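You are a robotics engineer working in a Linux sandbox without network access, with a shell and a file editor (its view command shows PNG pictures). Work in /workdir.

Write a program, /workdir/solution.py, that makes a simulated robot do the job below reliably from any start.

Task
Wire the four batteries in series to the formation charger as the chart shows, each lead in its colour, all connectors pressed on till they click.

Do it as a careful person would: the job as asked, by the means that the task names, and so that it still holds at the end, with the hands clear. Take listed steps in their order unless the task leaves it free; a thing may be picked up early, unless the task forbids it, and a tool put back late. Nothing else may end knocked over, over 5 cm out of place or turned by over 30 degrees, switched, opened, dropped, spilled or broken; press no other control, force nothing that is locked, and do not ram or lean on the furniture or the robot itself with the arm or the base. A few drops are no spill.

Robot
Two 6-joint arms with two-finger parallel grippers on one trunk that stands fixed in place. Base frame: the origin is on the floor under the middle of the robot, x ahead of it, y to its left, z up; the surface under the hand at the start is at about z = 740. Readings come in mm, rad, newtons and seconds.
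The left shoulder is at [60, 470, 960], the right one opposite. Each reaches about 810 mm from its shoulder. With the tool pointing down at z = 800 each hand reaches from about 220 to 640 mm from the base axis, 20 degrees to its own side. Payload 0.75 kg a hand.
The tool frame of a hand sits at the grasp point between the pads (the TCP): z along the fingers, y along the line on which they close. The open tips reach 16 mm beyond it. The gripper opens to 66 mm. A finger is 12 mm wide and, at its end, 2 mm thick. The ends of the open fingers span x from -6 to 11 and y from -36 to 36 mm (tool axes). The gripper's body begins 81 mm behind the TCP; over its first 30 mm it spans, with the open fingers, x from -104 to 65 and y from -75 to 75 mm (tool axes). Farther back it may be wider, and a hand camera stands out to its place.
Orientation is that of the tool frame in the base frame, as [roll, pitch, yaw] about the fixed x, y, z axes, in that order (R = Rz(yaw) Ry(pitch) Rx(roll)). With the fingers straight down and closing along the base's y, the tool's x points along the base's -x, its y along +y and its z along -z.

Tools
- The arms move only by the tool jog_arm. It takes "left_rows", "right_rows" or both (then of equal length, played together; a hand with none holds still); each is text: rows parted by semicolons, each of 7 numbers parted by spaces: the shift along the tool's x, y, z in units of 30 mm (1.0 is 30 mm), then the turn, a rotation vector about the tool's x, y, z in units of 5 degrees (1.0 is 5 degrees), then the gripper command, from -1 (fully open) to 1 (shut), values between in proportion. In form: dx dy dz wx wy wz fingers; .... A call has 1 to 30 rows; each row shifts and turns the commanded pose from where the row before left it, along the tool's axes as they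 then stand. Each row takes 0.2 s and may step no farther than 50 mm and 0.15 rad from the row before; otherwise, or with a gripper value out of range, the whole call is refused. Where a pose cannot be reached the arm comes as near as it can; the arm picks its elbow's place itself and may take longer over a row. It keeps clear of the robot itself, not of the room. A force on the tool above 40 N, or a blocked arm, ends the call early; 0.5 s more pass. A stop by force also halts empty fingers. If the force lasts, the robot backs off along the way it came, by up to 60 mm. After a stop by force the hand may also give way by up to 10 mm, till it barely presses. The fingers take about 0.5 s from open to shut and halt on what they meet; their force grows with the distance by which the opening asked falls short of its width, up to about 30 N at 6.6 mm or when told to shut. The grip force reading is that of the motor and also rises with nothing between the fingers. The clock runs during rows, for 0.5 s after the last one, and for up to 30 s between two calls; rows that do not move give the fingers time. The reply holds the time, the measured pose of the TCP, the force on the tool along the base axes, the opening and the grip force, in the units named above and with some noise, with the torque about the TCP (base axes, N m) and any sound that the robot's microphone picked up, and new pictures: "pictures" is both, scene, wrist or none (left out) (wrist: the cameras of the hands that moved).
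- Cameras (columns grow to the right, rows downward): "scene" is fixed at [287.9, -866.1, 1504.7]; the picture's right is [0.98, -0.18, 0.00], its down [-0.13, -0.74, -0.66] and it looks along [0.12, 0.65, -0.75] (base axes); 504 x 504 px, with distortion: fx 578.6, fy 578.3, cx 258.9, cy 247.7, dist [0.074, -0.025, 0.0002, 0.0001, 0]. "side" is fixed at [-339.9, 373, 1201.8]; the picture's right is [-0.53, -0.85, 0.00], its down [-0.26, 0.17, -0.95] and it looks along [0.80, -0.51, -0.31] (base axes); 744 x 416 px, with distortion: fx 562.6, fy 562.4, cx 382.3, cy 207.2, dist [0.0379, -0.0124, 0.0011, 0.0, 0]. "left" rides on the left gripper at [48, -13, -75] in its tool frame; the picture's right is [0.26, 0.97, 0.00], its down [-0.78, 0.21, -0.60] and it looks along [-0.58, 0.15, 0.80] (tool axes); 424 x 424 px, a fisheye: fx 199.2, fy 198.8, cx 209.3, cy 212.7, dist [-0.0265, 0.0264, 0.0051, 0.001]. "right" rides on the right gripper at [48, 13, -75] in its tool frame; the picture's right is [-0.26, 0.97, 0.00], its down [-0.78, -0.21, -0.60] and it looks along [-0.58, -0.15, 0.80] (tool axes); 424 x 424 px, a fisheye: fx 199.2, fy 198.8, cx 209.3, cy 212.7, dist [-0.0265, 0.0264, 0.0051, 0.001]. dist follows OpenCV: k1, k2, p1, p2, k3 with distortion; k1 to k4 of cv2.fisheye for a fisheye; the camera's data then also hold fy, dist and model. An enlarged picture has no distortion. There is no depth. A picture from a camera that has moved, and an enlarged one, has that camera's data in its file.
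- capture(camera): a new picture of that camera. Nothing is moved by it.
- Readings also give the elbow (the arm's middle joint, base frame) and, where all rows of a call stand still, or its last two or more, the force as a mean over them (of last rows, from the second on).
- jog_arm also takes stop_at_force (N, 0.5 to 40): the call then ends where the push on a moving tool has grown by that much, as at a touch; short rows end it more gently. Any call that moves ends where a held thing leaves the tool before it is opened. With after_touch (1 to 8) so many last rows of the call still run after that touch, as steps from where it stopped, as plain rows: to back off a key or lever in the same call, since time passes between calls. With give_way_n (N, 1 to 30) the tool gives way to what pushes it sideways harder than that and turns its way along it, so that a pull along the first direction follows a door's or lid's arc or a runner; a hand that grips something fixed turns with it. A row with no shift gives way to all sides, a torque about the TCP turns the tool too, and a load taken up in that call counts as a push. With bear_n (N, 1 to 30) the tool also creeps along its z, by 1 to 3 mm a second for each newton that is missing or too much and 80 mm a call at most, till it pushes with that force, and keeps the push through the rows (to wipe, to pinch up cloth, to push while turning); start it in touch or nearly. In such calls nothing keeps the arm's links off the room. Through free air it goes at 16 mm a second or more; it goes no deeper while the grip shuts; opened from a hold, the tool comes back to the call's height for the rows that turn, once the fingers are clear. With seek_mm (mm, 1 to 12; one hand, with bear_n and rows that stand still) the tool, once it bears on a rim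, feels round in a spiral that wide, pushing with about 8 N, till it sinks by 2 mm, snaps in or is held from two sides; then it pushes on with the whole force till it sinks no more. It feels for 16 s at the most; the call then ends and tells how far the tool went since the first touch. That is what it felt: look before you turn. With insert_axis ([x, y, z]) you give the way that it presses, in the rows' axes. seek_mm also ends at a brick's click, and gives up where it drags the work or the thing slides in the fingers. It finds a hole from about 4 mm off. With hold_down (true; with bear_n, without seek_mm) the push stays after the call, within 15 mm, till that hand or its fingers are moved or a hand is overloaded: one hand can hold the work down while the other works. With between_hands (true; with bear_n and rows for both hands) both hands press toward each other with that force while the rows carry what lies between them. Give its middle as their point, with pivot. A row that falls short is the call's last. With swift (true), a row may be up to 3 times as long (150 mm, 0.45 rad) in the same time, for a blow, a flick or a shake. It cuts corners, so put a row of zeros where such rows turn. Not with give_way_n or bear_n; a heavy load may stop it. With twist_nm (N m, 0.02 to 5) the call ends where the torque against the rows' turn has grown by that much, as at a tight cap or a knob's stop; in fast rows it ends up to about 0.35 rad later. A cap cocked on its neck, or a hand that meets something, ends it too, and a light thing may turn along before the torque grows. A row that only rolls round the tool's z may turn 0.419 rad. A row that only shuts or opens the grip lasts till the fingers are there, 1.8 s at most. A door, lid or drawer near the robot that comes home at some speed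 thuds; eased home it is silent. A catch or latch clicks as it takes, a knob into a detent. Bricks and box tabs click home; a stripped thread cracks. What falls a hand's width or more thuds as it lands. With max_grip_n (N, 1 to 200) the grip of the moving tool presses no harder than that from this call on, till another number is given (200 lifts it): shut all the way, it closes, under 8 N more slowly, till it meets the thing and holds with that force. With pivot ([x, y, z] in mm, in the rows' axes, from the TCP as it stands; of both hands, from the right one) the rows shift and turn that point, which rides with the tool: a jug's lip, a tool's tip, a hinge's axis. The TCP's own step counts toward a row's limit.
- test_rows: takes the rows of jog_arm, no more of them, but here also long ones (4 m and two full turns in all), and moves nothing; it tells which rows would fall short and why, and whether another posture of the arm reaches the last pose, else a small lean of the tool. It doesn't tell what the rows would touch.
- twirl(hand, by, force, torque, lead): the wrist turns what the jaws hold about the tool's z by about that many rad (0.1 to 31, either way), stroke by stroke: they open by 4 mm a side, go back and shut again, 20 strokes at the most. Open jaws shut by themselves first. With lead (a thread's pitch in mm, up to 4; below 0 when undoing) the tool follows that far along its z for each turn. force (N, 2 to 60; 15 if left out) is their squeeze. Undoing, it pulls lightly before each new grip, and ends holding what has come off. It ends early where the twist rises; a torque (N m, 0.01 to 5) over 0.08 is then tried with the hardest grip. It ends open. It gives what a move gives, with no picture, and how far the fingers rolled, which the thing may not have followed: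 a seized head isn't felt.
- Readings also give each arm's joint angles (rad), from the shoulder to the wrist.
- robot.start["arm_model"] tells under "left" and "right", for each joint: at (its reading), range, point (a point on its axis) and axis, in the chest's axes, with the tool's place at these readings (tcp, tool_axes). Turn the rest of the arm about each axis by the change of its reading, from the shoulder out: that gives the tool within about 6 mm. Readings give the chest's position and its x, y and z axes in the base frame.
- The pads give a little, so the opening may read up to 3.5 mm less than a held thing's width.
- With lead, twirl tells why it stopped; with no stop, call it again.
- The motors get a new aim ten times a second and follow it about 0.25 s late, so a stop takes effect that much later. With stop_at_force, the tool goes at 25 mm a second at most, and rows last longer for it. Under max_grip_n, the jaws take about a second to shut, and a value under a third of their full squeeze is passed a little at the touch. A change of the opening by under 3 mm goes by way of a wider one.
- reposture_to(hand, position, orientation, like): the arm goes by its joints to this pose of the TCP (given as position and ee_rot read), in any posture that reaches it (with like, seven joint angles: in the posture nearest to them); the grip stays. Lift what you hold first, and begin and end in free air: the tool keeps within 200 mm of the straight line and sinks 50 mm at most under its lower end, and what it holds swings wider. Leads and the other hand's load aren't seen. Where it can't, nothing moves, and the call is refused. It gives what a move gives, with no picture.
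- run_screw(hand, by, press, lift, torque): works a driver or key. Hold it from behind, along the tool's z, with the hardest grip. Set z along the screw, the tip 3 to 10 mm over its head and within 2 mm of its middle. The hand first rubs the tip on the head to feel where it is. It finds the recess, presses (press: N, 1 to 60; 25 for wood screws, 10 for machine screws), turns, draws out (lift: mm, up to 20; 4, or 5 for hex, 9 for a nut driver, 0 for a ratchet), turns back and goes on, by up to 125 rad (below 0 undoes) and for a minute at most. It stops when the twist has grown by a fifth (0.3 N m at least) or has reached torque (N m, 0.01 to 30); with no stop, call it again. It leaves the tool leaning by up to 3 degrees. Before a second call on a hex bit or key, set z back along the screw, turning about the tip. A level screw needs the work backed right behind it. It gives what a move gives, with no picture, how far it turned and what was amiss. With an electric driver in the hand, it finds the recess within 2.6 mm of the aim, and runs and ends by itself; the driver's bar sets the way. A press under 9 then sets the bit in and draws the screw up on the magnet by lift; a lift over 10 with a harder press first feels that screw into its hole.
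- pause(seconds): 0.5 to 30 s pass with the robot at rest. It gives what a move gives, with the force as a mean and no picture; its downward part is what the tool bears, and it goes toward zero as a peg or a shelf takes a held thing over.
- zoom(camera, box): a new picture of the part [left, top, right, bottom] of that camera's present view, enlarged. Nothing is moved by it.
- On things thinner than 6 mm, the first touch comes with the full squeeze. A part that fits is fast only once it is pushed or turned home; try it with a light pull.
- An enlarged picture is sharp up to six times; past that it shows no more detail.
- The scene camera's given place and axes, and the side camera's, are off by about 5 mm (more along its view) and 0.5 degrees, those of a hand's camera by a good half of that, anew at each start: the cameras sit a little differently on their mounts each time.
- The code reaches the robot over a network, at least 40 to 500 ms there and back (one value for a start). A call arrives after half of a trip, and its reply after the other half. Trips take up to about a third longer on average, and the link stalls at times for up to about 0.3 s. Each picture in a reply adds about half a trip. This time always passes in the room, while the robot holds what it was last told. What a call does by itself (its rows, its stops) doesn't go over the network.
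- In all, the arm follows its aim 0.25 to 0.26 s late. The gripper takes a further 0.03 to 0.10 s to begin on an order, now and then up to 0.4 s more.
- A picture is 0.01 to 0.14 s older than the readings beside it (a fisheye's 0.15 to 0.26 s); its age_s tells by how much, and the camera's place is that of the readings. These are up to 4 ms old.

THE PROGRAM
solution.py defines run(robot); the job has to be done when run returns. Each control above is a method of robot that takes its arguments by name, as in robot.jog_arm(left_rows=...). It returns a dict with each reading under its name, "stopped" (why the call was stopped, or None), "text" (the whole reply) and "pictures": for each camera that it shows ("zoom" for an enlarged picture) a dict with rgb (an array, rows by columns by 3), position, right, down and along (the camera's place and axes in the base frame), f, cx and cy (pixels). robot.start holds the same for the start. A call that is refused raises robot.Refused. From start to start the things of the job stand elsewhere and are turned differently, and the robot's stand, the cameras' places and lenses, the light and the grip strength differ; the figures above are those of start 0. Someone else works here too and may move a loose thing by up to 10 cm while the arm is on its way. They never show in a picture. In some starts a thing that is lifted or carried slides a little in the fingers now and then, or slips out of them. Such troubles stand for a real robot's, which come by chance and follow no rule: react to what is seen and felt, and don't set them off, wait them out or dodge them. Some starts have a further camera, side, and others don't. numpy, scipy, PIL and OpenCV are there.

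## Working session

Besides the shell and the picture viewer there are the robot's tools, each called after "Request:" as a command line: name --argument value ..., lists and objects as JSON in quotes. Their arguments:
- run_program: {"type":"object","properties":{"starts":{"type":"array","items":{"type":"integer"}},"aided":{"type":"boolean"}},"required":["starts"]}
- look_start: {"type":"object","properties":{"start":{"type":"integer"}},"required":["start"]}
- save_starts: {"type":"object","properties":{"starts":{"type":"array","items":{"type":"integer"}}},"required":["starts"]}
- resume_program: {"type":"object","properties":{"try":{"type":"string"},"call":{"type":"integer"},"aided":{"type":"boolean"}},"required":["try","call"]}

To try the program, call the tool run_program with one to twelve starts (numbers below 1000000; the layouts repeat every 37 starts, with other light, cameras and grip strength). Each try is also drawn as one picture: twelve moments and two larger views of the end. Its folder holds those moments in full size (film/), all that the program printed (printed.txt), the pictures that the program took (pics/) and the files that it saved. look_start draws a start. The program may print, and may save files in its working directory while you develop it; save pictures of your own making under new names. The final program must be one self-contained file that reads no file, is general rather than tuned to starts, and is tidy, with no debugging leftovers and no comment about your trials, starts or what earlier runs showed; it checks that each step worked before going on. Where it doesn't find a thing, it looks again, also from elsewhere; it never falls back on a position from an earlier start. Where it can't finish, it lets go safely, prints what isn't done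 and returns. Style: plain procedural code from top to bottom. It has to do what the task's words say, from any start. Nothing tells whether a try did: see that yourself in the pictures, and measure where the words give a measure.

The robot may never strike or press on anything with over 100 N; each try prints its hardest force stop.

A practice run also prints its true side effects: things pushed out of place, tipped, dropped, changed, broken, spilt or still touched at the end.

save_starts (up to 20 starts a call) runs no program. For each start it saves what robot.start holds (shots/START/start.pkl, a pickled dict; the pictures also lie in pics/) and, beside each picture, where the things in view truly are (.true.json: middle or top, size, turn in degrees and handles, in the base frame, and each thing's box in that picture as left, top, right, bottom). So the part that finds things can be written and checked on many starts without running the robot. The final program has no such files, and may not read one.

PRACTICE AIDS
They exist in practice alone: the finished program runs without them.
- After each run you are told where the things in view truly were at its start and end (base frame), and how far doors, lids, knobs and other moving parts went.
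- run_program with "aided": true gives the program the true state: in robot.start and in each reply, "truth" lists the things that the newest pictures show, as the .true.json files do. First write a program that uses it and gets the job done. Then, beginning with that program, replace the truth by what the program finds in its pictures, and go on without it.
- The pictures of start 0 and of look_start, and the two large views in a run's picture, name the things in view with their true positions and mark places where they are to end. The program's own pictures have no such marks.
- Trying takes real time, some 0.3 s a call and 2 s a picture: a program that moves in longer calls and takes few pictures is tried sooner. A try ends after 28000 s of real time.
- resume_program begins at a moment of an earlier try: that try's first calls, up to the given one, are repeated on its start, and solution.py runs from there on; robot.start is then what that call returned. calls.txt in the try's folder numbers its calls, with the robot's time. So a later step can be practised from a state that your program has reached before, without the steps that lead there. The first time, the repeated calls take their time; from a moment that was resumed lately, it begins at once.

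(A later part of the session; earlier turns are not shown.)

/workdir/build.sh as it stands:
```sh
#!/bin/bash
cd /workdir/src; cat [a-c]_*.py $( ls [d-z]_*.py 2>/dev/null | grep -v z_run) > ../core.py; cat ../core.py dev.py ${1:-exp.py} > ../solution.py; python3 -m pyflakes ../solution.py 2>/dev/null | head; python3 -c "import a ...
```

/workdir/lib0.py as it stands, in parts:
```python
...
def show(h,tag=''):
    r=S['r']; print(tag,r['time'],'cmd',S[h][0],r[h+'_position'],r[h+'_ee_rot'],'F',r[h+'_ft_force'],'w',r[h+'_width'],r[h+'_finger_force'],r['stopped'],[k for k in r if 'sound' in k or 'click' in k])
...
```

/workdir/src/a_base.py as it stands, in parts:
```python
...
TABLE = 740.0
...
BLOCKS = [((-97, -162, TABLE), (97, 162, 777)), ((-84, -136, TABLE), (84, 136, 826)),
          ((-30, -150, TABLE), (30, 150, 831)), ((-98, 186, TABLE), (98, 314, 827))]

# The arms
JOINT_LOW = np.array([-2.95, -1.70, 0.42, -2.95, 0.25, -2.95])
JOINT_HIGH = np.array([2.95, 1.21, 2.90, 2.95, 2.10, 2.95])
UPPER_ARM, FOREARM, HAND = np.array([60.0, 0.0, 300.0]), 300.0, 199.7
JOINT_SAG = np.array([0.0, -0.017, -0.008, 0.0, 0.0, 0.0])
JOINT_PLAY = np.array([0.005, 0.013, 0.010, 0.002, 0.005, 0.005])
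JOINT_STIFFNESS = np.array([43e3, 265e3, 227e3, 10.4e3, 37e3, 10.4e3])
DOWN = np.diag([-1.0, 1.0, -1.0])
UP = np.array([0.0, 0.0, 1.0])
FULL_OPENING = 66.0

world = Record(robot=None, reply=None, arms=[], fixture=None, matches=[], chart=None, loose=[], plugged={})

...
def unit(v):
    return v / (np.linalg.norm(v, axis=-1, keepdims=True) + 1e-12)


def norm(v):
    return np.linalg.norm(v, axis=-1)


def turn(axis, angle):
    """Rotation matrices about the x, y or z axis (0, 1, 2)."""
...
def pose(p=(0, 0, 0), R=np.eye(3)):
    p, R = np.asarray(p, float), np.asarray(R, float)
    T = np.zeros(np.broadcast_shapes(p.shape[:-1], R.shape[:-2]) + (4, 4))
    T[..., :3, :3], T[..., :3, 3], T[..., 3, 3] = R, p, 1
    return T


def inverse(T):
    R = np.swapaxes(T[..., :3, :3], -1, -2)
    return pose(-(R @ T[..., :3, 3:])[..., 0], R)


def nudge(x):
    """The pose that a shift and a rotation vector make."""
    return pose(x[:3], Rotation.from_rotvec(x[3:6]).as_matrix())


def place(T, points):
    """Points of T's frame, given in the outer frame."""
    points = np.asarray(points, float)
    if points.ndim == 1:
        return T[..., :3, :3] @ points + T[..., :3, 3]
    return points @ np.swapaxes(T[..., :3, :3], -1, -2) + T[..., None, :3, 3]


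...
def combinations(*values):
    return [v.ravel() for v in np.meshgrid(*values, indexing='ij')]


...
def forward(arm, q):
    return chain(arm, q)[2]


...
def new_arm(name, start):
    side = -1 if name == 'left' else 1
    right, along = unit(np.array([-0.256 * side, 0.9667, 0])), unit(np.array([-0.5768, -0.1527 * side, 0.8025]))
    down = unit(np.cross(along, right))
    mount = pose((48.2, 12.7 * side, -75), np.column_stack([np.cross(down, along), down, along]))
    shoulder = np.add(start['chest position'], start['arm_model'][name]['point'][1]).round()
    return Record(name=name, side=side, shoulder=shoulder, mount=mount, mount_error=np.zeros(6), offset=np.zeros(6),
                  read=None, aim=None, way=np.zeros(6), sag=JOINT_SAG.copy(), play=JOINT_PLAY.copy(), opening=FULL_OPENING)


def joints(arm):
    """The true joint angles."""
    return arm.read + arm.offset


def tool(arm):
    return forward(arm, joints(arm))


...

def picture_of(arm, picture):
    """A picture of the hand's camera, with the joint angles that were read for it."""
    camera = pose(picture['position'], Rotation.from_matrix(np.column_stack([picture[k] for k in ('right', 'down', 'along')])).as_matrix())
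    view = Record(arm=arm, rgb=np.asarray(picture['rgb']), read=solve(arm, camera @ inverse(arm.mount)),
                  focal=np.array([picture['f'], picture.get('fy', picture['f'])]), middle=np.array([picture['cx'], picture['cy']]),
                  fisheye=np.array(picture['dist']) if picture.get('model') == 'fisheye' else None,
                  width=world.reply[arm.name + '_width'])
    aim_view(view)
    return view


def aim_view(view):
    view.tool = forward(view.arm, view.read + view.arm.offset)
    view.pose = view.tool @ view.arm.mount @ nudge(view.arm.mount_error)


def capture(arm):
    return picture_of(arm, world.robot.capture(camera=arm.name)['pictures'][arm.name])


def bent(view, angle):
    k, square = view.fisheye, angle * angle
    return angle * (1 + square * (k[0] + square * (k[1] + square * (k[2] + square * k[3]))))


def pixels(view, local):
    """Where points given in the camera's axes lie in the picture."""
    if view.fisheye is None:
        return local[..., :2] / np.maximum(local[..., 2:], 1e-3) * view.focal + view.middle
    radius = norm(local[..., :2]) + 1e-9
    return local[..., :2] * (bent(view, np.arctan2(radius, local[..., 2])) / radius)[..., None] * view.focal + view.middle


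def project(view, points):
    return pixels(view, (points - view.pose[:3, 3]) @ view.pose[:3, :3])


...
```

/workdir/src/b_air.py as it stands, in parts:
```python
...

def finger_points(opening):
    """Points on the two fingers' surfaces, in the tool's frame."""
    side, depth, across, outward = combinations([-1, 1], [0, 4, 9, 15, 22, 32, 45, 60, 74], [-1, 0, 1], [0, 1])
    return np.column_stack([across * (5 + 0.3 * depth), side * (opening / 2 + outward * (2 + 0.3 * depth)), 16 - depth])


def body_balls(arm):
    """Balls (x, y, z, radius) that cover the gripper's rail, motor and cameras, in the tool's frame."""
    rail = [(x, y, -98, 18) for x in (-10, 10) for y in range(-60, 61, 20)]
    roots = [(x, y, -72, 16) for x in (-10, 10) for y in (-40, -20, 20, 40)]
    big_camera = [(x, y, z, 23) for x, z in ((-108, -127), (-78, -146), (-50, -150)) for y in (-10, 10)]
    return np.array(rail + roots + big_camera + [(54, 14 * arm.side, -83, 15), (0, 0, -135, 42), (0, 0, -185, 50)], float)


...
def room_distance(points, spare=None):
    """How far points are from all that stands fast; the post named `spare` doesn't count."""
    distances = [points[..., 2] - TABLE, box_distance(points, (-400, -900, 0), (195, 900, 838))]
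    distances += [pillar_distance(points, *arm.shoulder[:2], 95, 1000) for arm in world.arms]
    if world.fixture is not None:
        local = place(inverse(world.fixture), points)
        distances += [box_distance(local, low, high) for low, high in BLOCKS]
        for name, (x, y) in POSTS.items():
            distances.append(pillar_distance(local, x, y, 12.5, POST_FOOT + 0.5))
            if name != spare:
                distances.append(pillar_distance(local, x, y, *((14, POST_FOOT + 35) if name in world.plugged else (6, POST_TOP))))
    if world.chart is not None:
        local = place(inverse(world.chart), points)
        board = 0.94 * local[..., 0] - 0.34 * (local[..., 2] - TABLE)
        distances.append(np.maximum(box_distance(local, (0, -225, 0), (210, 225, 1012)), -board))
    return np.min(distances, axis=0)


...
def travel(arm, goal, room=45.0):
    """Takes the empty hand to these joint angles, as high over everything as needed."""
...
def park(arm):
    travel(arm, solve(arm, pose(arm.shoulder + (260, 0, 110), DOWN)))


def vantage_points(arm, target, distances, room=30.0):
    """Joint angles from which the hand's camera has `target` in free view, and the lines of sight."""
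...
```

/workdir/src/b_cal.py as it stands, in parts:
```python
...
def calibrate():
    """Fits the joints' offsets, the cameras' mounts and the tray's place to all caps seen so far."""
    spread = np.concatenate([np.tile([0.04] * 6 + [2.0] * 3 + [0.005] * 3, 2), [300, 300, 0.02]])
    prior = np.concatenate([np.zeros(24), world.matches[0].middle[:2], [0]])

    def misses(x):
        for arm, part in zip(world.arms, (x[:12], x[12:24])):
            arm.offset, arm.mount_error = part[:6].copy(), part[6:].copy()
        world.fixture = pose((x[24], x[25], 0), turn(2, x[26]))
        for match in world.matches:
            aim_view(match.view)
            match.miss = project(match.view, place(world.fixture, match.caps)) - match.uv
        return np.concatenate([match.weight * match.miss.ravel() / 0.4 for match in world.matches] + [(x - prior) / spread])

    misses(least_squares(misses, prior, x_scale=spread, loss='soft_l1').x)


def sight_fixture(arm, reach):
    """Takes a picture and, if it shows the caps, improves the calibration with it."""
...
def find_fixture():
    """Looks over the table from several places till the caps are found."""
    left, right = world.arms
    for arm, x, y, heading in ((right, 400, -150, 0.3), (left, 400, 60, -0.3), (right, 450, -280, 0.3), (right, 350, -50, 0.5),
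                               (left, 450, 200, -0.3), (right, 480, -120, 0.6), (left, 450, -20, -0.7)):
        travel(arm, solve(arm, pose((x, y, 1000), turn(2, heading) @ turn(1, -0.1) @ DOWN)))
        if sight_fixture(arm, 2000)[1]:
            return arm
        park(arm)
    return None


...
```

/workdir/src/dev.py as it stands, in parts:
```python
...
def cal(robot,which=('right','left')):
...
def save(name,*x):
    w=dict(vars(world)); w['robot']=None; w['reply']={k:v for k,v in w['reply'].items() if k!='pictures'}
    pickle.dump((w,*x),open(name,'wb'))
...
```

View /workdir/view/a.png

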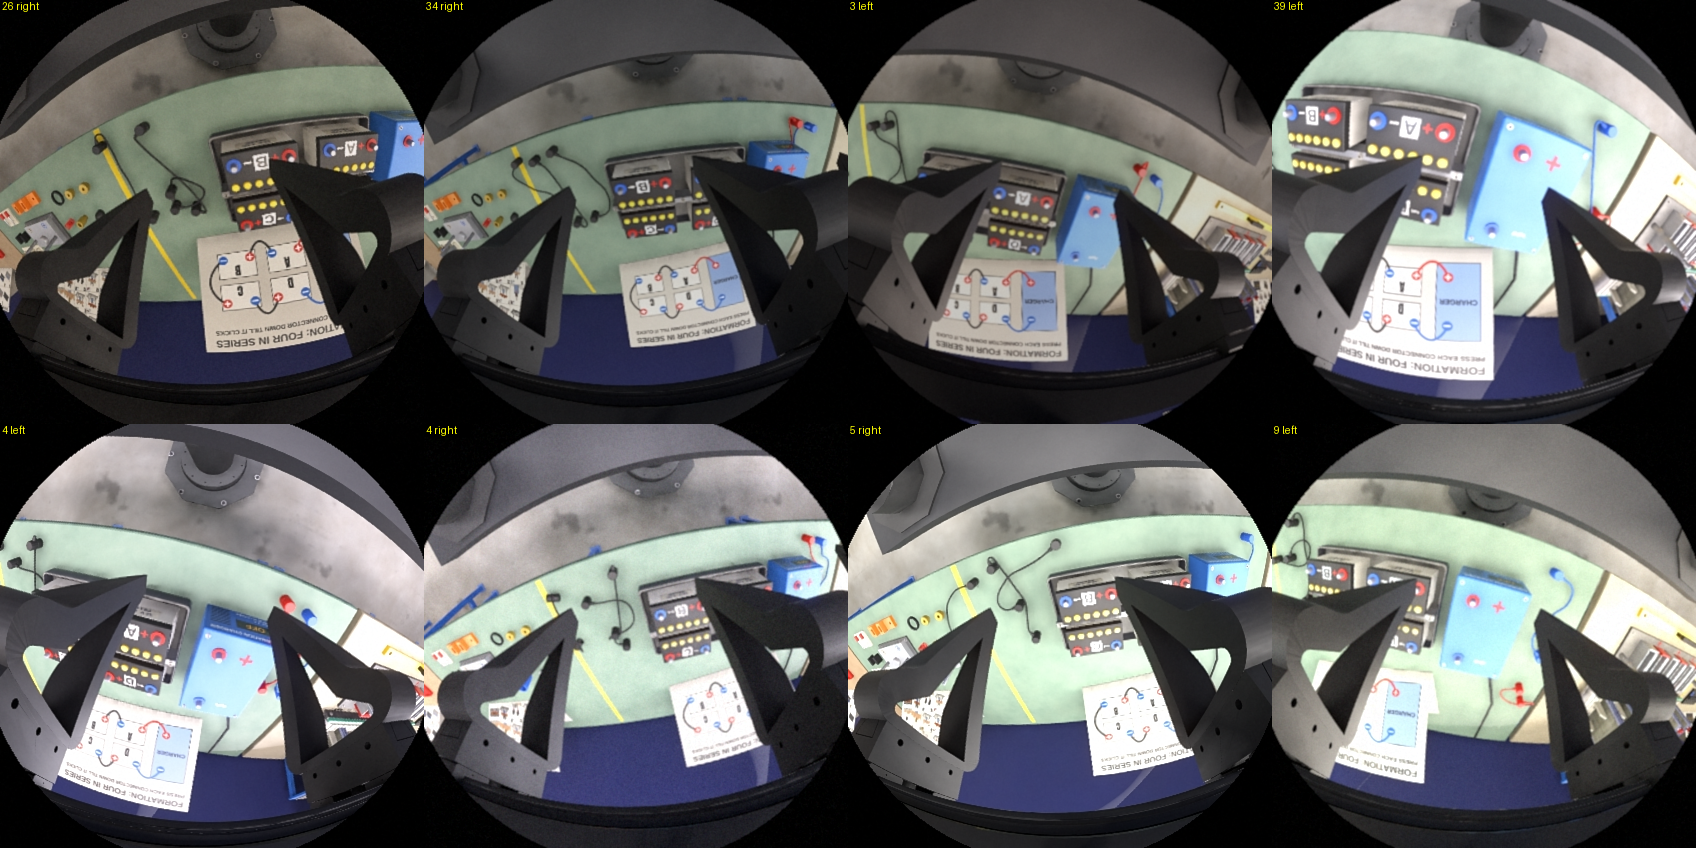

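```bash
cd /workdir/src && python3 - <<'E'
s=open('a_base.py').read()
s=s.replace("np.array([43e3, 265e3, 227e3, 10.4e3, 37e3, 10.4e3])","np.array([76e3, 275e3, 300e3, 50e3, 115e3, 30e3])")
s=s.replace("JOINT_SAG = np.array([0.0, -0.017, -0.008, 0.0, 0.0, 0.0])","JOINT_SAG = np.array([0.0, -0.015, -0.007, 0.0, 0.0, 0.0])").replace("[0.005, 0.013, 0.010, 0.002, 0.005, 0.005]","[0.003, 0.012, 0.007, 0.001, 0.002, 0.003]")
a=s.index("def picture_of"); b=s.index("def bent(")
s=s[:a]+'''def picture_of(arm, picture):
    """A picture of the hand's camera, with the joint angles and the opening at which it was taken."""
    axes = Rotation.from_matrix(np.column_stack([picture[k] for k in ('right', 'down', 'along')])).as_matrix()
    view = Record(arm=arm, rgb=np.asarray(picture['rgb']), read=arm.read, width=world.reply[arm.name + '_width'],
                  lens=inverse(forward(arm, arm.read) @ arm.mount) @ pose(picture['position'], axes),
                  focal=np.array([picture['f'], picture.get('fy', picture['f'])]), middle=np.array([picture['cx'], picture['cy']]),
                  fisheye=np.array(picture['dist']) if picture.get('model') == 'fisheye' else None)
    aim_view(view)
    classify(view)
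    return view


def aim_view(view):
    view.tool = forward(view.arm, view.read + view.arm.offset)
    view.pose = view.tool @ view.arm.mount @ nudge(view.arm.mount_error) @ view.lens


def capture(arm):
    view = picture_of(arm, world.robot.capture(camera=arm.name)['pictures'][arm.name])
    arm.optics = view
    return view


def close_up(arm, target, radius):
    """An enlarged picture of the ball of this radius round `target`."""
    local = place(inverse(tool(arm) @ arm.mount @ nudge(arm.mount_error)), target)
    size = np.array(arm.optics.rgb.shape[1::-1])
    half = np.clip(arm.optics.focal[0] * radius / norm(local), 36, 120)
    middle = np.clip(pixels(arm.optics, local), half, size - half)
    box = [int(v) for v in (*(middle - half), *(middle + half))]
    return picture_of(arm, world.robot.zoom(camera=arm.name, box=box)['pictures']['zoom'])


'''+s[b:]
s=s.replace("opening=FULL_OPENING)","opening=FULL_OPENING,\n                  optics=None, table_colour=np.array([157.0, 175.0, 152.0]))")
open('a_base.py','w').write(s)
s=open('b_air.py').read()
a=s.index("def finger_points"); b=s.index("def body_balls")
s=s[:a]+'''def finger_points(opening, margin=0.0):
    """Points on the fingers' surfaces in the tool's frame, by finger, by depth behind the tip and round the section."""
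    side, depth, across, outward = combinations([-1, 1], FINGER_DEPTHS, [0, 0.5, 1], [0, 1])
    back, front = -2.2 - 0.32 * depth - margin, 8 + 0.18 * depth + np.interp(depth, [55, 68], [0, 7]) + margin
    inner, outer = opening / 2 + 0.08 * depth - margin, opening / 2 + 2.3 + 0.38 * depth + margin
    return np.column_stack([back + across * (front - back), side * (inner + outward * (outer - inner)), 16 - depth + margin * (depth == 0)])


'''+s[b:]
s=s.replace("(0, -225, 0), (210, 225, 1012)), -board))","(0, -world.chart_width, 0), (210, world.chart_width, 1012)), -board))")
open('b_air.py','w').write(s)
s=open('a_base.py').read()
s=s.replace("FULL_OPENING = 66.0\n","FULL_OPENING = 66.0\nFINGER_DEPTHS = [0, 4, 9, 15, 22, 32, 43, 55, 68, 80]\n")
s=s.replace("chart=None,","chart=None, chart_width=None,")
s=s.replace("# The arms\n","# A connector, in its own frame: z runs from the mouth to the top, x along the boot that holds the cable.\nRADIUS, HEIGHT, BOOT_LEVEL, BOOT_RADIUS, BOOT_END = 11.0, 33.0, 20.0, 3.6, 18.5\nCOLOURS = ('black', 'red', 'blue')\n\n# The arms\n")
open('a_base.py','w').write(s)
s=open('b_cal.py').read()
s=s.replace("[2.0] * 3 + [0.005] * 3","[2.0, 2.0, 5.0] + [0.005] * 3")
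s=s.replace("""        if sight_fixture(arm, 2000)[1]:
""","""        if sight_fixture(arm, 2000)[1]:
            world.chart, world.chart_width = world.fixture @ pose((150, 0, 0)), 400.0
""")
open('b_cal.py','w').write(s)
E
cat > c_see.py <<'E'
# ---------------------------------------------------------------- seeing

def ramp(value, low, high):
    return np.clip((value - low) / (high - low), 0, 1)


def classify(view):
    """Adds maps, from 0 to 1, of the leads' colours, the table, the chart and the hand to a picture."""
    rgb = view.rgb.astype(np.float32)
    smooth = cv2.GaussianBlur(rgb, (0, 0), 1.2)
    green = (smooth[..., 1] > 1.035 * smooth[..., ::2].max(2)) & (smooth[..., 1] > 80)
    if green.mean() > 0.02:
        view.arm.table_colour = np.median(smooth[green & (smooth[..., 1] >= np.percentile(smooth[green][:, 1], 40))], axis=0)
    r, g, b = np.moveaxis((rgb if view.fisheye is not None else smooth) / view.arm.table_colour, 2, 0)
    tint = np.moveaxis(smooth / view.arm.table_colour, 2, 0)
    greenness = tint[1] - (tint[0] + tint[2]) / 2
    view.maps = {'red': ramp((r - g) / (r + g + 0.1), 0.14, 0.36), 'blue': ramp((b - r) / (b + r + 0.1), 0.08, 0.26),
                 'black': ramp(np.maximum(g + 2.5 * np.clip(greenness, -0.06, 0.03), np.maximum(r, b) - 0.15), 0.72, 0.42),
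                 'table': 1.0 * ((abs(tint[0] - tint[1]) < 0.08 * tint[1]) & (abs(tint[2] - tint[1]) < 0.08 * tint[1]) & (g > 0.6)),
                 'chart': 1.0 * ((greenness < -0.08 * tint[1]) & (g > 0.7) & (abs(r - b) < 0.25))}
    view.maps = {name: (255 * value).astype(np.uint8) for name, value in view.maps.items()}
    hand = np.zeros(rgb.shape[:2], np.uint8)
    local = place(inverse(view.pose) @ view.tool, finger_points(view.width, 1.0)).reshape(2, len(FINGER_DEPTHS), 6, 3)
    for finger in local:
        for part in zip(finger, finger[1:]):
            if np.vstack(part)[:, 2].min() > 1:
                cv2.fillConvexPoly(hand, cv2.convexHull(np.clip(pixels(view, np.vstack(part)), -9000, 9000).round().astype(np.int32)), 255)
    if view.fisheye is not None:
        v, u = np.indices(hand.shape)
        hand[(np.hypot(u - view.middle[0], v - view.middle[1]) > 1.02 * view.focal[0]) | (v > view.middle[1] + 0.7 * view.focal[1])] = 255
    view.maps['hand'] = hand


def sample(image, uv, outside=0):
    """The image's values at these pixels."""
    flat = np.clip(uv, -99, 9999).reshape(-1, 2).astype(np.float32)
    parts = [cv2.remap(image, flat[None, k:k + 30000], None, cv2.INTER_LINEAR, borderValue=outside)[0] for k in range(0, len(flat), 30000)]
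    return np.concatenate(parts).reshape(uv.shape[:-1] + image.shape[2:])


def fixture_range(origin, directions):
    """How far rays run before they meet the tray, the batteries or the charger."""
    start, way = place(inverse(world.fixture), origin), directions @ world.fixture[:3, :3] + 1e-9
    reach = np.full(way.shape[:-1], np.inf)
    for low, high in BLOCKS:
        a, b = (low - start) / way, (high - start) / way
        enter, leave = np.minimum(a, b).max(-1), np.maximum(a, b).min(-1)
        reach = np.where((enter < leave) & (enter > 0), np.minimum(reach, enter), reach)
    return reach


def sightings(view, points):
    """For each point its pixel and distance, whether nothing hides it, and whether bare table lies behind it."""
    origin = view.pose[:3, 3]
    distance, way = norm(points - origin), unit(points - origin)
    uv, blocked = project(view, points), fixture_range(origin, way)
    visible = (sample(view.maps['hand'], uv, 255) < 20) & (blocked > distance) & (way @ view.pose[:3, 2] > 0.3)
    ground = place(inverse(world.fixture), origin + way * ((TABLE - origin[2]) / np.minimum(way[..., 2], -1e-3))[..., None])
    bare = np.isinf(blocked) & (ground[..., 0] > -168) & (ground[..., 0] < 420) & (ground[..., 1] < 505)
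    return uv, distance, visible, bare


def spot_connectors(views, colour, points):
    """The points round which every view shows a lump of this colour as thick as a connector."""
    pro, contra, clear, total = np.zeros((4, len(points)))
    for view in views:
        uv, distance, visible, bare = sightings(view, points)
        mask = ((view.maps[colour] > 110) | (view.maps['hand'] > 0)).astype(np.uint8)
        size = (sample(cv2.distanceTransform(mask, cv2.DIST_L2, 5), uv) + 0.3) * distance / view.focal[0]
        visible &= distance < 2.3 * view.focal[0]
        pro += visible & (size >= 6.5)
        contra += visible & (size < 4.5)
        clear += visible & bare & (size >= 6.5) & (size < 17)
        total += visible * np.minimum(size, 11)
    score = np.where((pro >= 2) & (clear >= 1) & (contra <= 0.2 * pro), total / np.maximum(pro + contra, 1) + 0.2 * np.minimum(clear, 5), 0)
    found = []
    while score.max(initial=0) > 0:
        near = norm(points - points[score.argmax()])
        found.append(points[(near < 8) & (score > score.max() - 1)].mean(0))
        score[near < 19] = 0
    return found


def evidence(views, colour, middle, radius, step):
    """Rays round `middle`, how much of the colour each shows, and how much that counts."""
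    a, b = combinations(*[np.arange(-radius, radius + 0.1, step)] * 2)
    disc = np.column_stack([a, b])[np.hypot(a, b) <= radius]
    parts = []
    for view in views:
        origin = view.pose[:3, 3]
        across = unit(np.cross(middle - origin, view.pose[:3, 1]))
        points = middle + disc @ np.array([across, unit(np.cross(across, middle - origin))])
        uv, distance, visible, bare = sightings(view, points + 8 * unit(origin - points))
        shown = sample(view.maps[colour], uv) / 255
        weight = np.where(bare | (colour == 'red'), 1 - 0.35 * shown, 1 - shown) * min(1, 1.2 * view.focal[0] / distance.mean())
        parts.append(np.column_stack([np.broadcast_to(origin, points.shape), unit(points - origin), shown, weight])[visible & (weight > 0.05)])
    parts = np.vstack(parts)
    return Record(origin=parts[:, :3], way=parts[:, 3:6], shown=parts[:, 6], weight=parts[:, 7], step=step)


def cylinder_outline(seen, middle, axis, radius, length):
    """How far each ray passes outside a cylinder's outline."""
    offset = seen.origin - middle
    offset = offset - seen.way * np.einsum('ij,ij->i', offset, seen.way)[:, None]
    cosine = abs(seen.way @ axis)[:, None]
    sine = np.sqrt(np.maximum(1 - cosine ** 2, 1e-8))
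    along = abs(offset @ axis)[:, None] / sine
    across = np.sqrt(np.maximum(np.einsum('ij,ij->i', offset, offset)[:, None] - along ** 2, 0))
    angle = np.linspace(0, np.pi / 2, 7)
    support = length / 2 * sine * np.sin(angle) + radius * np.sqrt(np.cos(angle) ** 2 + (cosine * np.sin(angle)) ** 2)
    return (across * np.cos(angle) + along * np.sin(angle) - support).max(1)


def misfit(seen, T, softness, boot=True):
    """The weighted differences between a connector at the pose T and what the rays show."""
    outside = cylinder_outline(seen, place(T, (0, 0, HEIGHT / 2)), T[:3, 2], RADIUS - 0.2, HEIGHT - 0.2)
    if boot:
        outside = np.minimum(outside, cylinder_outline(seen, place(T, (BOOT_END - 5, 0, BOOT_LEVEL)), T[:3, 0], BOOT_RADIUS, 10))
    return (0.5 - 0.5 * np.tanh(outside / softness) - seen.shown) * seen.weight * seen.step


def refine(seen, T, softness, boot, prior):
    """The pose near T that fits best, and its cost; `prior` gives further residuals for a pose."""
    centre = pose((0, 0, HEIGHT / 2))

    def moved(x):
        return T @ centre @ nudge(x * (1, 1, 1, 0.07, 0.07, 0.07)) @ inverse(centre)

    fit = least_squares(lambda x: np.concatenate([misfit(seen, moved(x), softness, boot), prior(moved(x)), 0.03 * x]),
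                        np.zeros(6), max_nfev=14, ftol=1e-4, xtol=1e-3)
    return moved(fit.x), 2 * fit.cost


def on_table(T):
    """A residual that draws a connector's lowest point to the table, as long as it is near."""
    lowest = place(T, (0, 0, HEIGHT / 2))[2] - HEIGHT / 2 * abs(T[2, 2]) - RADIUS * np.sqrt(max(1 - T[2, 2] ** 2, 0) + 1e-4)
    return [3 * np.arctan((lowest - TABLE) / 2)]


def fit_connector(views, colour, middle):
    """The pose of the connector near `middle`, whether it stands, lies or leans."""
    seen = evidence(views, colour, middle, 28, 2.0)
    if len(seen.shown) < 300:
        return None
    lying = [pose((*middle[:2], max(TABLE + RADIUS, middle[2] - 3)), turn(2, heading) @ turn(1, np.pi / 2)) for heading in np.radians([0, 45, 90, 135])]
    starts = [T @ pose((0, 0, -HEIGHT / 2)) for T in lying + [pose((*middle[:2], max(TABLE + HEIGHT / 2, middle[2])))]]
    T = min((refine(seen, T, 1.8, False, on_table) for T in starts), key=lambda fit: fit[1])[0]
    seen = evidence(views, colour, place(T, (0, 0, HEIGHT / 2)), 26, 1.0)
    T = refine(seen, T, 0.8, False, on_table)[0]
    fits = []
    for end in (T, T @ pose((0, 0, HEIGHT), turn(0, np.pi))):
        rolled = [end @ pose(R=turn(2, angle)) for angle in np.radians(np.arange(0, 360, 12))]
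        fits.append(refine(seen, min(rolled, key=lambda T: np.sum(misfit(seen, T, 0.8) ** 2)), 0.6, True, on_table))
    (T, cost), (other, other_cost) = sorted(fits, key=lambda fit: fit[1] + 60 * (fit[0][2, 2] < -0.7))
    return Record(colour=colour, pose=T, middle=place(T, (0, 0, HEIGHT / 2)), margin=abs(other_cost - cost), flaw=flaw(seen, T), views=views)


def flaw(seen, T):
    """The share of a connector's inside that isn't its colour, plus that of a band round it that is."""
    outside = cylinder_outline(seen, place(T, (0, 0, HEIGHT / 2)), T[:3, 2], RADIUS, HEIGHT)
    inner, band = outside < -1.2, (outside > 1.2) & (outside < 5)
    if inner.sum() * seen.step ** 2 < 150 or band.sum() * seen.step ** 2 < 80:
        return 9.0
    return 4 * np.average(1 - seen.shown[inner], weights=seen.weight[inner]) + np.average(seen.shown[band], weights=seen.weight[band])


def find_chart(views):
    """Finds the chart's foot: a straight border with table before it and white board behind it."""
    x, y = np.arange(100, 420, 4.0), np.arange(-400, 500, 4.0)
    ground = place(world.fixture, np.column_stack(combinations(x, y, [TABLE])))
    board, table, count = np.zeros((3, len(ground)))
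    for view in views:
        uv, _, visible, _ = sightings(view, ground)
        board += visible * sample(view.maps['chart'], uv) / 255
        table += visible * sample(view.maps['table'], uv) / 255
        count += visible
    board, table = ((v / np.maximum(count, 1)).reshape(len(x), len(y)).astype(np.float32) for v in (board, table))
    cx, cy, angle = combinations(np.arange(120, 330, 4.0), np.arange(-150, 250, 10.0), np.radians(np.arange(-30, 31, 2)))
    feet = pose(np.column_stack([cx, cy, 0 * cx]), turn(2, angle))
    score = 0
    for image, depth in ((board, 7), (table, -7)):
        points = place(feet, [(depth, along, 0) for along in range(-200, 201, 20)])
        score = score + sample(image, (points[..., 1::-1] - (y[0], x[0])) / 4).mean(1)
    if score.max() > 1.1:
        world.chart, world.chart_width = world.fixture @ feet[score.argmax()], 235.0


def best_vantage(arm, target, distances, cost):
    q, sight = vantage_points(arm, target, distances)
    if not len(q):
        return None, np.inf
    costs = cost(sight) + 0.06 * abs(q[:, 3]) + 0.05 * abs(q - joints(arm)).max(1)
    return q[costs.argmin()], costs.min()


def survey():
    """Pictures from above of the table all round the tray and the charger."""
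    views = []
    targets = [place(world.fixture, (x, y, TABLE)) for x, y in ((-120, -420), (130, -420), (170, -250), (-20, -260), (-140, -190), (-140, 20),
                                                               (170, -40), (170, 200), (-140, 240), (-100, 400), (120, 400))]
    plans = [[best_vantage(arm, target, [270, 330], lambda sight: sight[:, 2]) for arm in world.arms] for target in targets]
    for k, arm in enumerate(world.arms):
        for target, plan in zip(targets, plans):
            mine = plan[k][1] + 0.0003 * norm(target - arm.shoulder) <= plan[1 - k][1] + 0.0003 * norm(target - world.arms[1 - k].shoulder)
            if mine and plan[k][0] is not None and travel(arm, plan[k][0]):
                views.append(capture(arm))
        park(arm)
    return views


def inspect(arm, target, count=3):
    """Enlarged pictures of `target` from directions that differ, if possible with bare table behind it."""
    q, sight = vantage_points(arm, target, [150, 190], room=22)
    cameras = place(forward(arm, q), arm.mount[:3, 3])
    hidden = np.zeros(len(q))
    for offset in ((18, 0, 0), (-18, 0, 0), (0, 18, 0), (0, -18, 0), (0, 0, 18)):
        blocked = fixture_range(cameras, unit(target + offset - cameras))
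        hidden += np.where(blocked < norm(target - cameras), 1.0, 0.25 * np.isfinite(blocked))
    views, used = [], []
    while len(used) < count and len(q):
        apart = np.min([norm(sight - other) for other in used], axis=0) if used else -sight[:, 2]
        k = np.argmin(0.4 * hidden - np.minimum(apart, 0.85 if used else 1) + 0.1 * abs(q[:, 3]) + 0.08 * abs(q - joints(arm)).max(1))
        used.append(sight[k])
        if travel(arm, q[k], 30):
            views.append(close_up(arm, target, 48))
    return views


E
cat > exp.py <<'E'
def run(robot):
    import sys; sys.stdout=open('log.txt','w')
    TR={}; cap=robot.capture
    class Rb:
        def __getattr__(s,k):
            def f(**kw):
                r=getattr(robot,k)(**kw)
                for t in r.get('truth',[]): TR[(t['name'],tuple(np.round(np.array(t['centre'])/8)))]=t
                return r
            return f if k!='start' else robot.start
    V=cal(Rb()); S=survey(); find_chart(S+V); print('chart',place(inverse(world.fixture),world.chart[:3,3]),world.chart_width)
    T=[t for t in TR.values() if 'connector' in t['name']]; C=[]
    T.sort(key=lambda t:-abs(t['tilt'])-np.random.rand())
    for arm in world.arms:
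        for t in T[:5]:
            c=np.array(t['centre'])
            if arm is min(world.arms,key=lambda a:norm(a.shoulder-c)): C.append((t,inspect(arm,c)))
        park(arm)
    save('st.pkl',V,S,list(TR.values()),C); sys.stdout.flush()
E
../build.sh
```

```text
(no output)
```

Request:
run_program --starts '[4,7,12,21,9,17]' --aided true

```text
start 4: the program ran to its end; ended at 191 s after 98 calls; force stops 0; side effects: none; picture: runs/013_start4/film.png
truly, at the start (base frame, mm): red lead middle [478.0, 331.0, 749.0]; red connector middle [374.0, 267.0, 756.0], turned 19.0 degrees; red connector middle [579.0, 311.0, 756.0], turned 141.0 degrees; black lead middle [496.0, -271.0, 749.0]; black connector middle [427.0, -334.0, 756.0], turned 74.0 degrees; black connector middle [578.0, -280.0, 756.0], turned -120.0 degrees; black lead middle [469.0, -272.0, 752.0]; black connector middle [532.0, -296.0, 756.0], turned -64.0 degrees; black connector middle [376.0, -251.0, 756.0], turned 165.0 degrees; black lead middle [465.0, -389.0, 796.0]; black connector middle [390.0, -410.0, 751.0], turned 164.0 degrees; black connector middle [544.0, -411.0, 751.0], turned 41.0 degrees; blue lead middle [485.0, 364.0, 751.0]; blue connector middle [384.0, 322.0, 756.0], turned 14.0 degrees; blue connector middle [588.0, 366.0, 756.0], turned -134.0 degrees
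truly, at the end (base frame, mm): red lead middle [478.0, 331.0, 749.0]; red connector middle [374.0, 267.0, 756.0], turned 19.0 degrees; red connector middle [579.0, 311.0, 756.0], turned 141.0 degrees; black lead middle [496.0, -271.0, 749.0]; black connector middle [427.0, -334.0, 756.0], turned 74.0 degrees; black connector middle [578.0, -280.0, 756.0], turned -120.0 degrees; black lead middle [469.0, -272.0, 752.0]; black connector middle [532.0, -296.0, 756.0], turned -64.0 degrees; black connector middle [376.0, -251.0, 756.0], turned 165.0 degrees; black lead middle [455.0, -368.0, 784.0]; black connector middle [386.0, -410.0, 751.0], turned 160.0 degrees; black connector middle [547.0, -394.0, 751.0], turned 89.0 degrees; blue lead middle [485.0, 364.0, 751.0]; blue connector middle [384.0, 322.0, 756.0], turned 14.0 degrees; blue connector middle [588.0, 366.0, 756.0], turned -134.0 degrees; knurled thumb nut middle [450.0, -540.0, 750.0], turned -90.0 degrees

start 7: the program ran to its end; ended at 203 s after 99 calls; force stops 0; side effects: none; picture: runs/013_start7/film.png
truly, at the start (base frame, mm): red lead middle [421.0, 224.0, 754.0]; red connector middle [325.0, 215.0, 756.0], turned -151.0 degrees; red connector middle [528.0, 263.0, 756.0], turned -78.0 degrees; black lead middle [428.0, -371.0, 758.0]; black connector middle [329.0, -371.0, 756.0], turned -179.0 degrees; black connector middle [514.0, -322.0, 757.0], turned -47.0 degrees; black lead middle [412.0, -388.0, 754.0]; black connector middle [333.0, -429.0, 756.0], turned -147.0 degrees; black connector middle [542.0, -386.0, 757.0], turned 171.0 degrees; black lead middle [416.0, -427.0, 749.0]; black connector middle [324.0, -484.0, 756.0], turned 105.0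 degrees; black connector middle [529.0, -440.0, 756.0], turned 112.0 degrees; blue lead middle [416.0, 314.0, 750.0]; blue connector middle [331.0, 272.0, 756.0], turned -131.0 degrees; blue connector middle [494.0, 296.0, 751.0], turned 51.0 degrees; knurled thumb nut middle [400.0, -590.0, 750.0], turned -90.0 degrees
truly, at the end (base frame, mm): red lead middle [421.0, 224.0, 754.0]; red connector middle [325.0, 215.0, 756.0], turned -151.0 degrees; red connector middle [528.0, 263.0, 756.0], turned -78.0 degrees; black lead middle [428.0, -371.0, 758.0]; black connector middle [329.0, -371.0, 756.0], turned -179.0 degrees; black connector middle [514.0, -322.0, 757.0], turned -47.0 degrees; black lead middle [412.0, -388.0, 754.0]; black connector middle [333.0, -429.0, 756.0], turned -147.0 degrees; black connector middle [542.0, -386.0, 757.0], turned 171.0 degrees; black lead middle [416.0, -427.0, 749.0]; black connector middle [324.0, -484.0, 756.0], turned 105.0 degrees; black connector middle [529.0, -440.0, 756.0], turned 112.0 degrees; blue lead middle [416.0, 314.0, 750.0]; blue connector middle [331.0, 272.0, 756.0], turned -131.0 degrees; blue connector middle [494.0, 296.0, 751.0], turned 51.0 degrees; knurled thumb nut middle [400.0, -590.0, 750.0], turned -90.0 degrees

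start 12: the program ran to its end; ended at 190 s after 98 calls; force stops 0; side effects: none; picture: runs/013_start12/film.png
truly, at the start (base frame, mm): red lead middle [479.0, 222.0, 758.0]; red connector middle [379.0, 217.0, 756.0], turned -164.0 degrees; red connector middle [570.0, 268.0, 756.0], turned -48.0 degrees; black lead middle [460.0, -356.0, 755.0]; black connector middle [375.0, -375.0, 756.0], turned 170.0 degrees; black connector middle [579.0, -329.0, 756.0], turned -102.0 degrees; black lead middle [463.0, -365.0, 746.0]; black connector middle [379.0, -434.0, 751.0], turned 106.0 degrees; black connector middle [547.0, -388.0, 751.0], turned 56.0 degrees; black lead middle [453.0, -445.0, 751.0]; black connector middle [375.0, -484.0, 756.0], turned -111.0 degrees; black connector middle [579.0, -439.0, 756.0], turned -178.0 degrees; blue lead middle [616.0, 233.0, 765.0]; blue connector middle [649.0, 176.0, 757.0], turned -147.0 degrees; blue connector middle [584.0, 361.0, 756.0], turned -92.0 degrees
truly, at the end (base frame, mm): red lead middle [479.0, 222.0, 758.0]; red connector middle [379.0, 217.0, 756.0], turned -164.0 degrees; red connector middle [570.0, 268.0, 756.0], turned -48.0 degrees; black lead middle [460.0, -356.0, 755.0]; black connector middle [375.0, -375.0, 756.0], turned 170.0 degrees; black connector middle [579.0, -329.0, 756.0], turned -102.0 degrees; black lead middle [463.0, -365.0, 746.0]; black connector middle [379.0, -434.0, 751.0], turned 106.0 degrees; black connector middle [547.0, -388.0, 751.0], turned 56.0 degrees; black lead middle [453.0, -445.0, 751.0]; black connector middle [375.0, -484.0, 756.0], turned -111.0 degrees; black connector middle [579.0, -439.0, 756.0], turned -178.0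 degrees; blue lead middle [616.0, 233.0, 765.0]; blue connector middle [649.0, 176.0, 757.0], turned -147.0 degrees; blue connector middle [584.0, 361.0, 756.0], turned -92.0 degrees; knurled thumb nut middle [450.0, -590.0, 750.0], turned -90.0 degrees

start 21: the program ran to its end; ended at 189 s after 98 calls; force stops 0; side effects: none; picture: runs/013_start21/film.png
truly, at the start (base frame, mm): red lead middle [397.0, 245.0, 752.0]; red connector middle [325.0, 216.0, 756.0], turned -177.0 degrees; red connector middle [529.0, 261.0, 756.0], turned 161.0 degrees; black lead middle [420.0, -310.0, 745.0]; black connector middle [341.0, -371.0, 751.0], turned 126.0 degrees; black connector middle [518.0, -336.0, 751.0], turned 79.0 degrees; black lead middle [434.0, -392.0, 749.0]; black connector middle [334.0, -428.0, 756.0], turned -36.0 degrees; black connector middle [538.0, -384.0, 756.0], turned 144.0 degrees; black lead middle [427.0, -493.0, 750.0]; black connector middle [345.0, -470.0, 757.0], turned -120.0 degrees; black connector middle [511.0, -449.0, 756.0], turned 25.0 degrees; blue lead middle [431.0, 320.0, 757.0]; blue connector middle [334.0, 271.0, 756.0], turned 120.0 degrees; blue connector middle [539.0, 316.0, 756.0], turned 82.0 degrees; knurled thumb nut middle [400.0, -590.0, 750.0], turned -90.0 degrees
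truly, at the end (base frame, mm): red lead middle [397.0, 245.0, 752.0]; red connector middle [325.0, 216.0, 756.0], turned -177.0 degrees; red connector middle [529.0, 261.0, 756.0], turned 161.0 degrees; black lead middle [420.0, -310.0, 745.0]; black connector middle [341.0, -371.0, 751.0], turned 126.0 degrees; black connector middle [518.0, -336.0, 751.0], turned 79.0 degrees; black lead middle [434.0, -392.0, 749.0]; black connector middle [334.0, -428.0, 756.0], turned -36.0 degrees; black connector middle [538.0, -384.0, 756.0], turned 144.0 degrees; black lead middle [427.0, -493.0, 750.0]; black connector middle [345.0, -470.0, 757.0], turned -120.0 degrees; black connector middle [511.0, -449.0, 756.0], turned 25.0 degrees; blue lead middle [431.0, 320.0, 757.0]; blue connector middle [334.0, 271.0, 756.0], turned 120.0 degrees; blue connector middle [539.0, 316.0, 756.0], turned 82.0 degrees; knurled thumb nut middle [400.0, -590.0, 750.0], turned -90.0 degrees

start 9: the program ran to its end; ended at 209 s after 106 calls; force stops 0; side effects: none; picture: runs/013_start9/film.png
truly, at the start (base frame, mm): red lead middle [662.0, 220.0, 750.0]; red connector middle [607.0, 210.0, 756.0], turned -81.0 degrees; red connector middle [660.0, 235.0, 756.0], turned 99.0 degrees; black lead middle [347.0, -430.0, 753.0]; black connector middle [274.0, -474.0, 756.0], turned 148.0 degrees; black connector middle [479.0, -429.0, 756.0], turned 154.0 degrees; black lead middle [360.0, -460.0, 750.0]; black connector middle [368.0, -487.0, 756.0], turned 153.0 degrees; black connector middle [376.0, -551.0, 756.0], turned 83.0 degrees; black lead middle [512.0, -504.0, 753.0]; black connector middle [520.0, -603.0, 756.0], turned -150.0 degrees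; black connector middle [506.0, -392.0, 756.0], turned 0.0 degrees; blue lead middle [376.0, 206.0, 749.0]; blue connector middle [284.0, 171.0, 756.0], turned 77.0 degrees; blue connector middle [488.0, 216.0, 756.0], turned -128.0 degrees
truly, at the end (base frame, mm): red lead middle [662.0, 220.0, 750.0]; red connector middle [607.0, 210.0, 756.0], turned -81.0 degrees; red connector middle [660.0, 235.0, 756.0], turned 99.0 degrees; black lead middle [347.0, -430.0, 753.0]; black connector middle [274.0, -474.0, 756.0], turned 148.0 degrees; black connector middle [479.0, -429.0, 756.0], turned 154.0 degrees; black lead middle [360.0, -460.0, 750.0]; black connector middle [368.0, -487.0, 756.0], turned 153.0 degrees; black connector middle [376.0, -551.0, 756.0], turned 83.0 degrees; black lead middle [512.0, -504.0, 753.0]; black connector middle [520.0, -603.0, 756.0], turned -150.0 degrees; black connector middle [506.0, -392.0, 756.0], turned 0.0 degrees; blue lead middle [376.0, 206.0, 749.0]; blue connector middle [284.0, 171.0, 756.0], turned 77.0 degrees; blue connector middle [488.0, 216.0, 756.0], turned -128.0 degrees; red-tipped plate group middle [615.0, 500.0, 873.0], turned 0.0 degrees

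start 17: the program ran to its end; ended at 216 s after 102 calls; force stops 0; side effects: none; picture: runs/013_start17/film.png
truly, at the start (base frame, mm): red lead middle [422.0, 221.0, 749.0]; red connector middle [525.0, 261.0, 756.0], turned 148.0 degrees; red connector middle [350.0, 112.0, 756.0], turned 61.0 degrees; black lead middle [437.0, -451.0, 757.0]; black connector middle [323.0, -473.0, 756.0], turned -68.0 degrees; black connector middle [529.0, -429.0, 756.0], turned 59.0 degrees; black lead middle [519.0, -478.0, 757.0]; black connector middle [492.0, -571.0, 756.0], turned -162.0 degrees; black connector middle [598.0, -394.0, 756.0], turned 146.0 degrees; black lead middle [643.0, -451.0, 752.0]; black connector middle [546.0, -506.0, 756.0], turned -26.0 degrees; black connector middle [683.0, -373.0, 756.0], turned 90.0 degrees; blue lead middle [427.0, 150.0, 750.0]; blue connector middle [334.0, 172.0, 756.0], turned -87.0 degrees; blue connector middle [539.0, 217.0, 756.0], turned -141.0 degrees
truly, at the end (base frame, mm): red lead middle [422.0, 221.0, 749.0]; red connector middle [525.0, 261.0, 756.0], turned 148.0 degrees; red connector middle [350.0, 112.0, 756.0], turned 61.0 degrees; black lead middle [437.0, -451.0, 757.0]; black connector middle [323.0, -473.0, 756.0], turned -68.0 degrees; black connector middle [529.0, -429.0, 756.0], turned 59.0 degrees; black lead middle [519.0, -478.0, 757.0]; black connector middle [492.0, -571.0, 756.0], turned -162.0 degrees; black connector middle [598.0, -394.0, 756.0], turned 146.0 degrees; black lead middle [643.0, -451.0, 752.0]; black connector middle [546.0, -506.0, 756.0], turned -26.0 degrees; black connector middle [683.0, -373.0, 756.0], turned 90.0 degrees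; blue lead middle [427.0, 150.0, 750.0]; blue connector middle [334.0, 172.0, 756.0], turned -87.0 degrees; blue connector middle [539.0, 217.0, 756.0], turned -141.0 degrees; knurled thumb nut middle [400.0, -690.0, 750.0], turned -90.0 degrees
```

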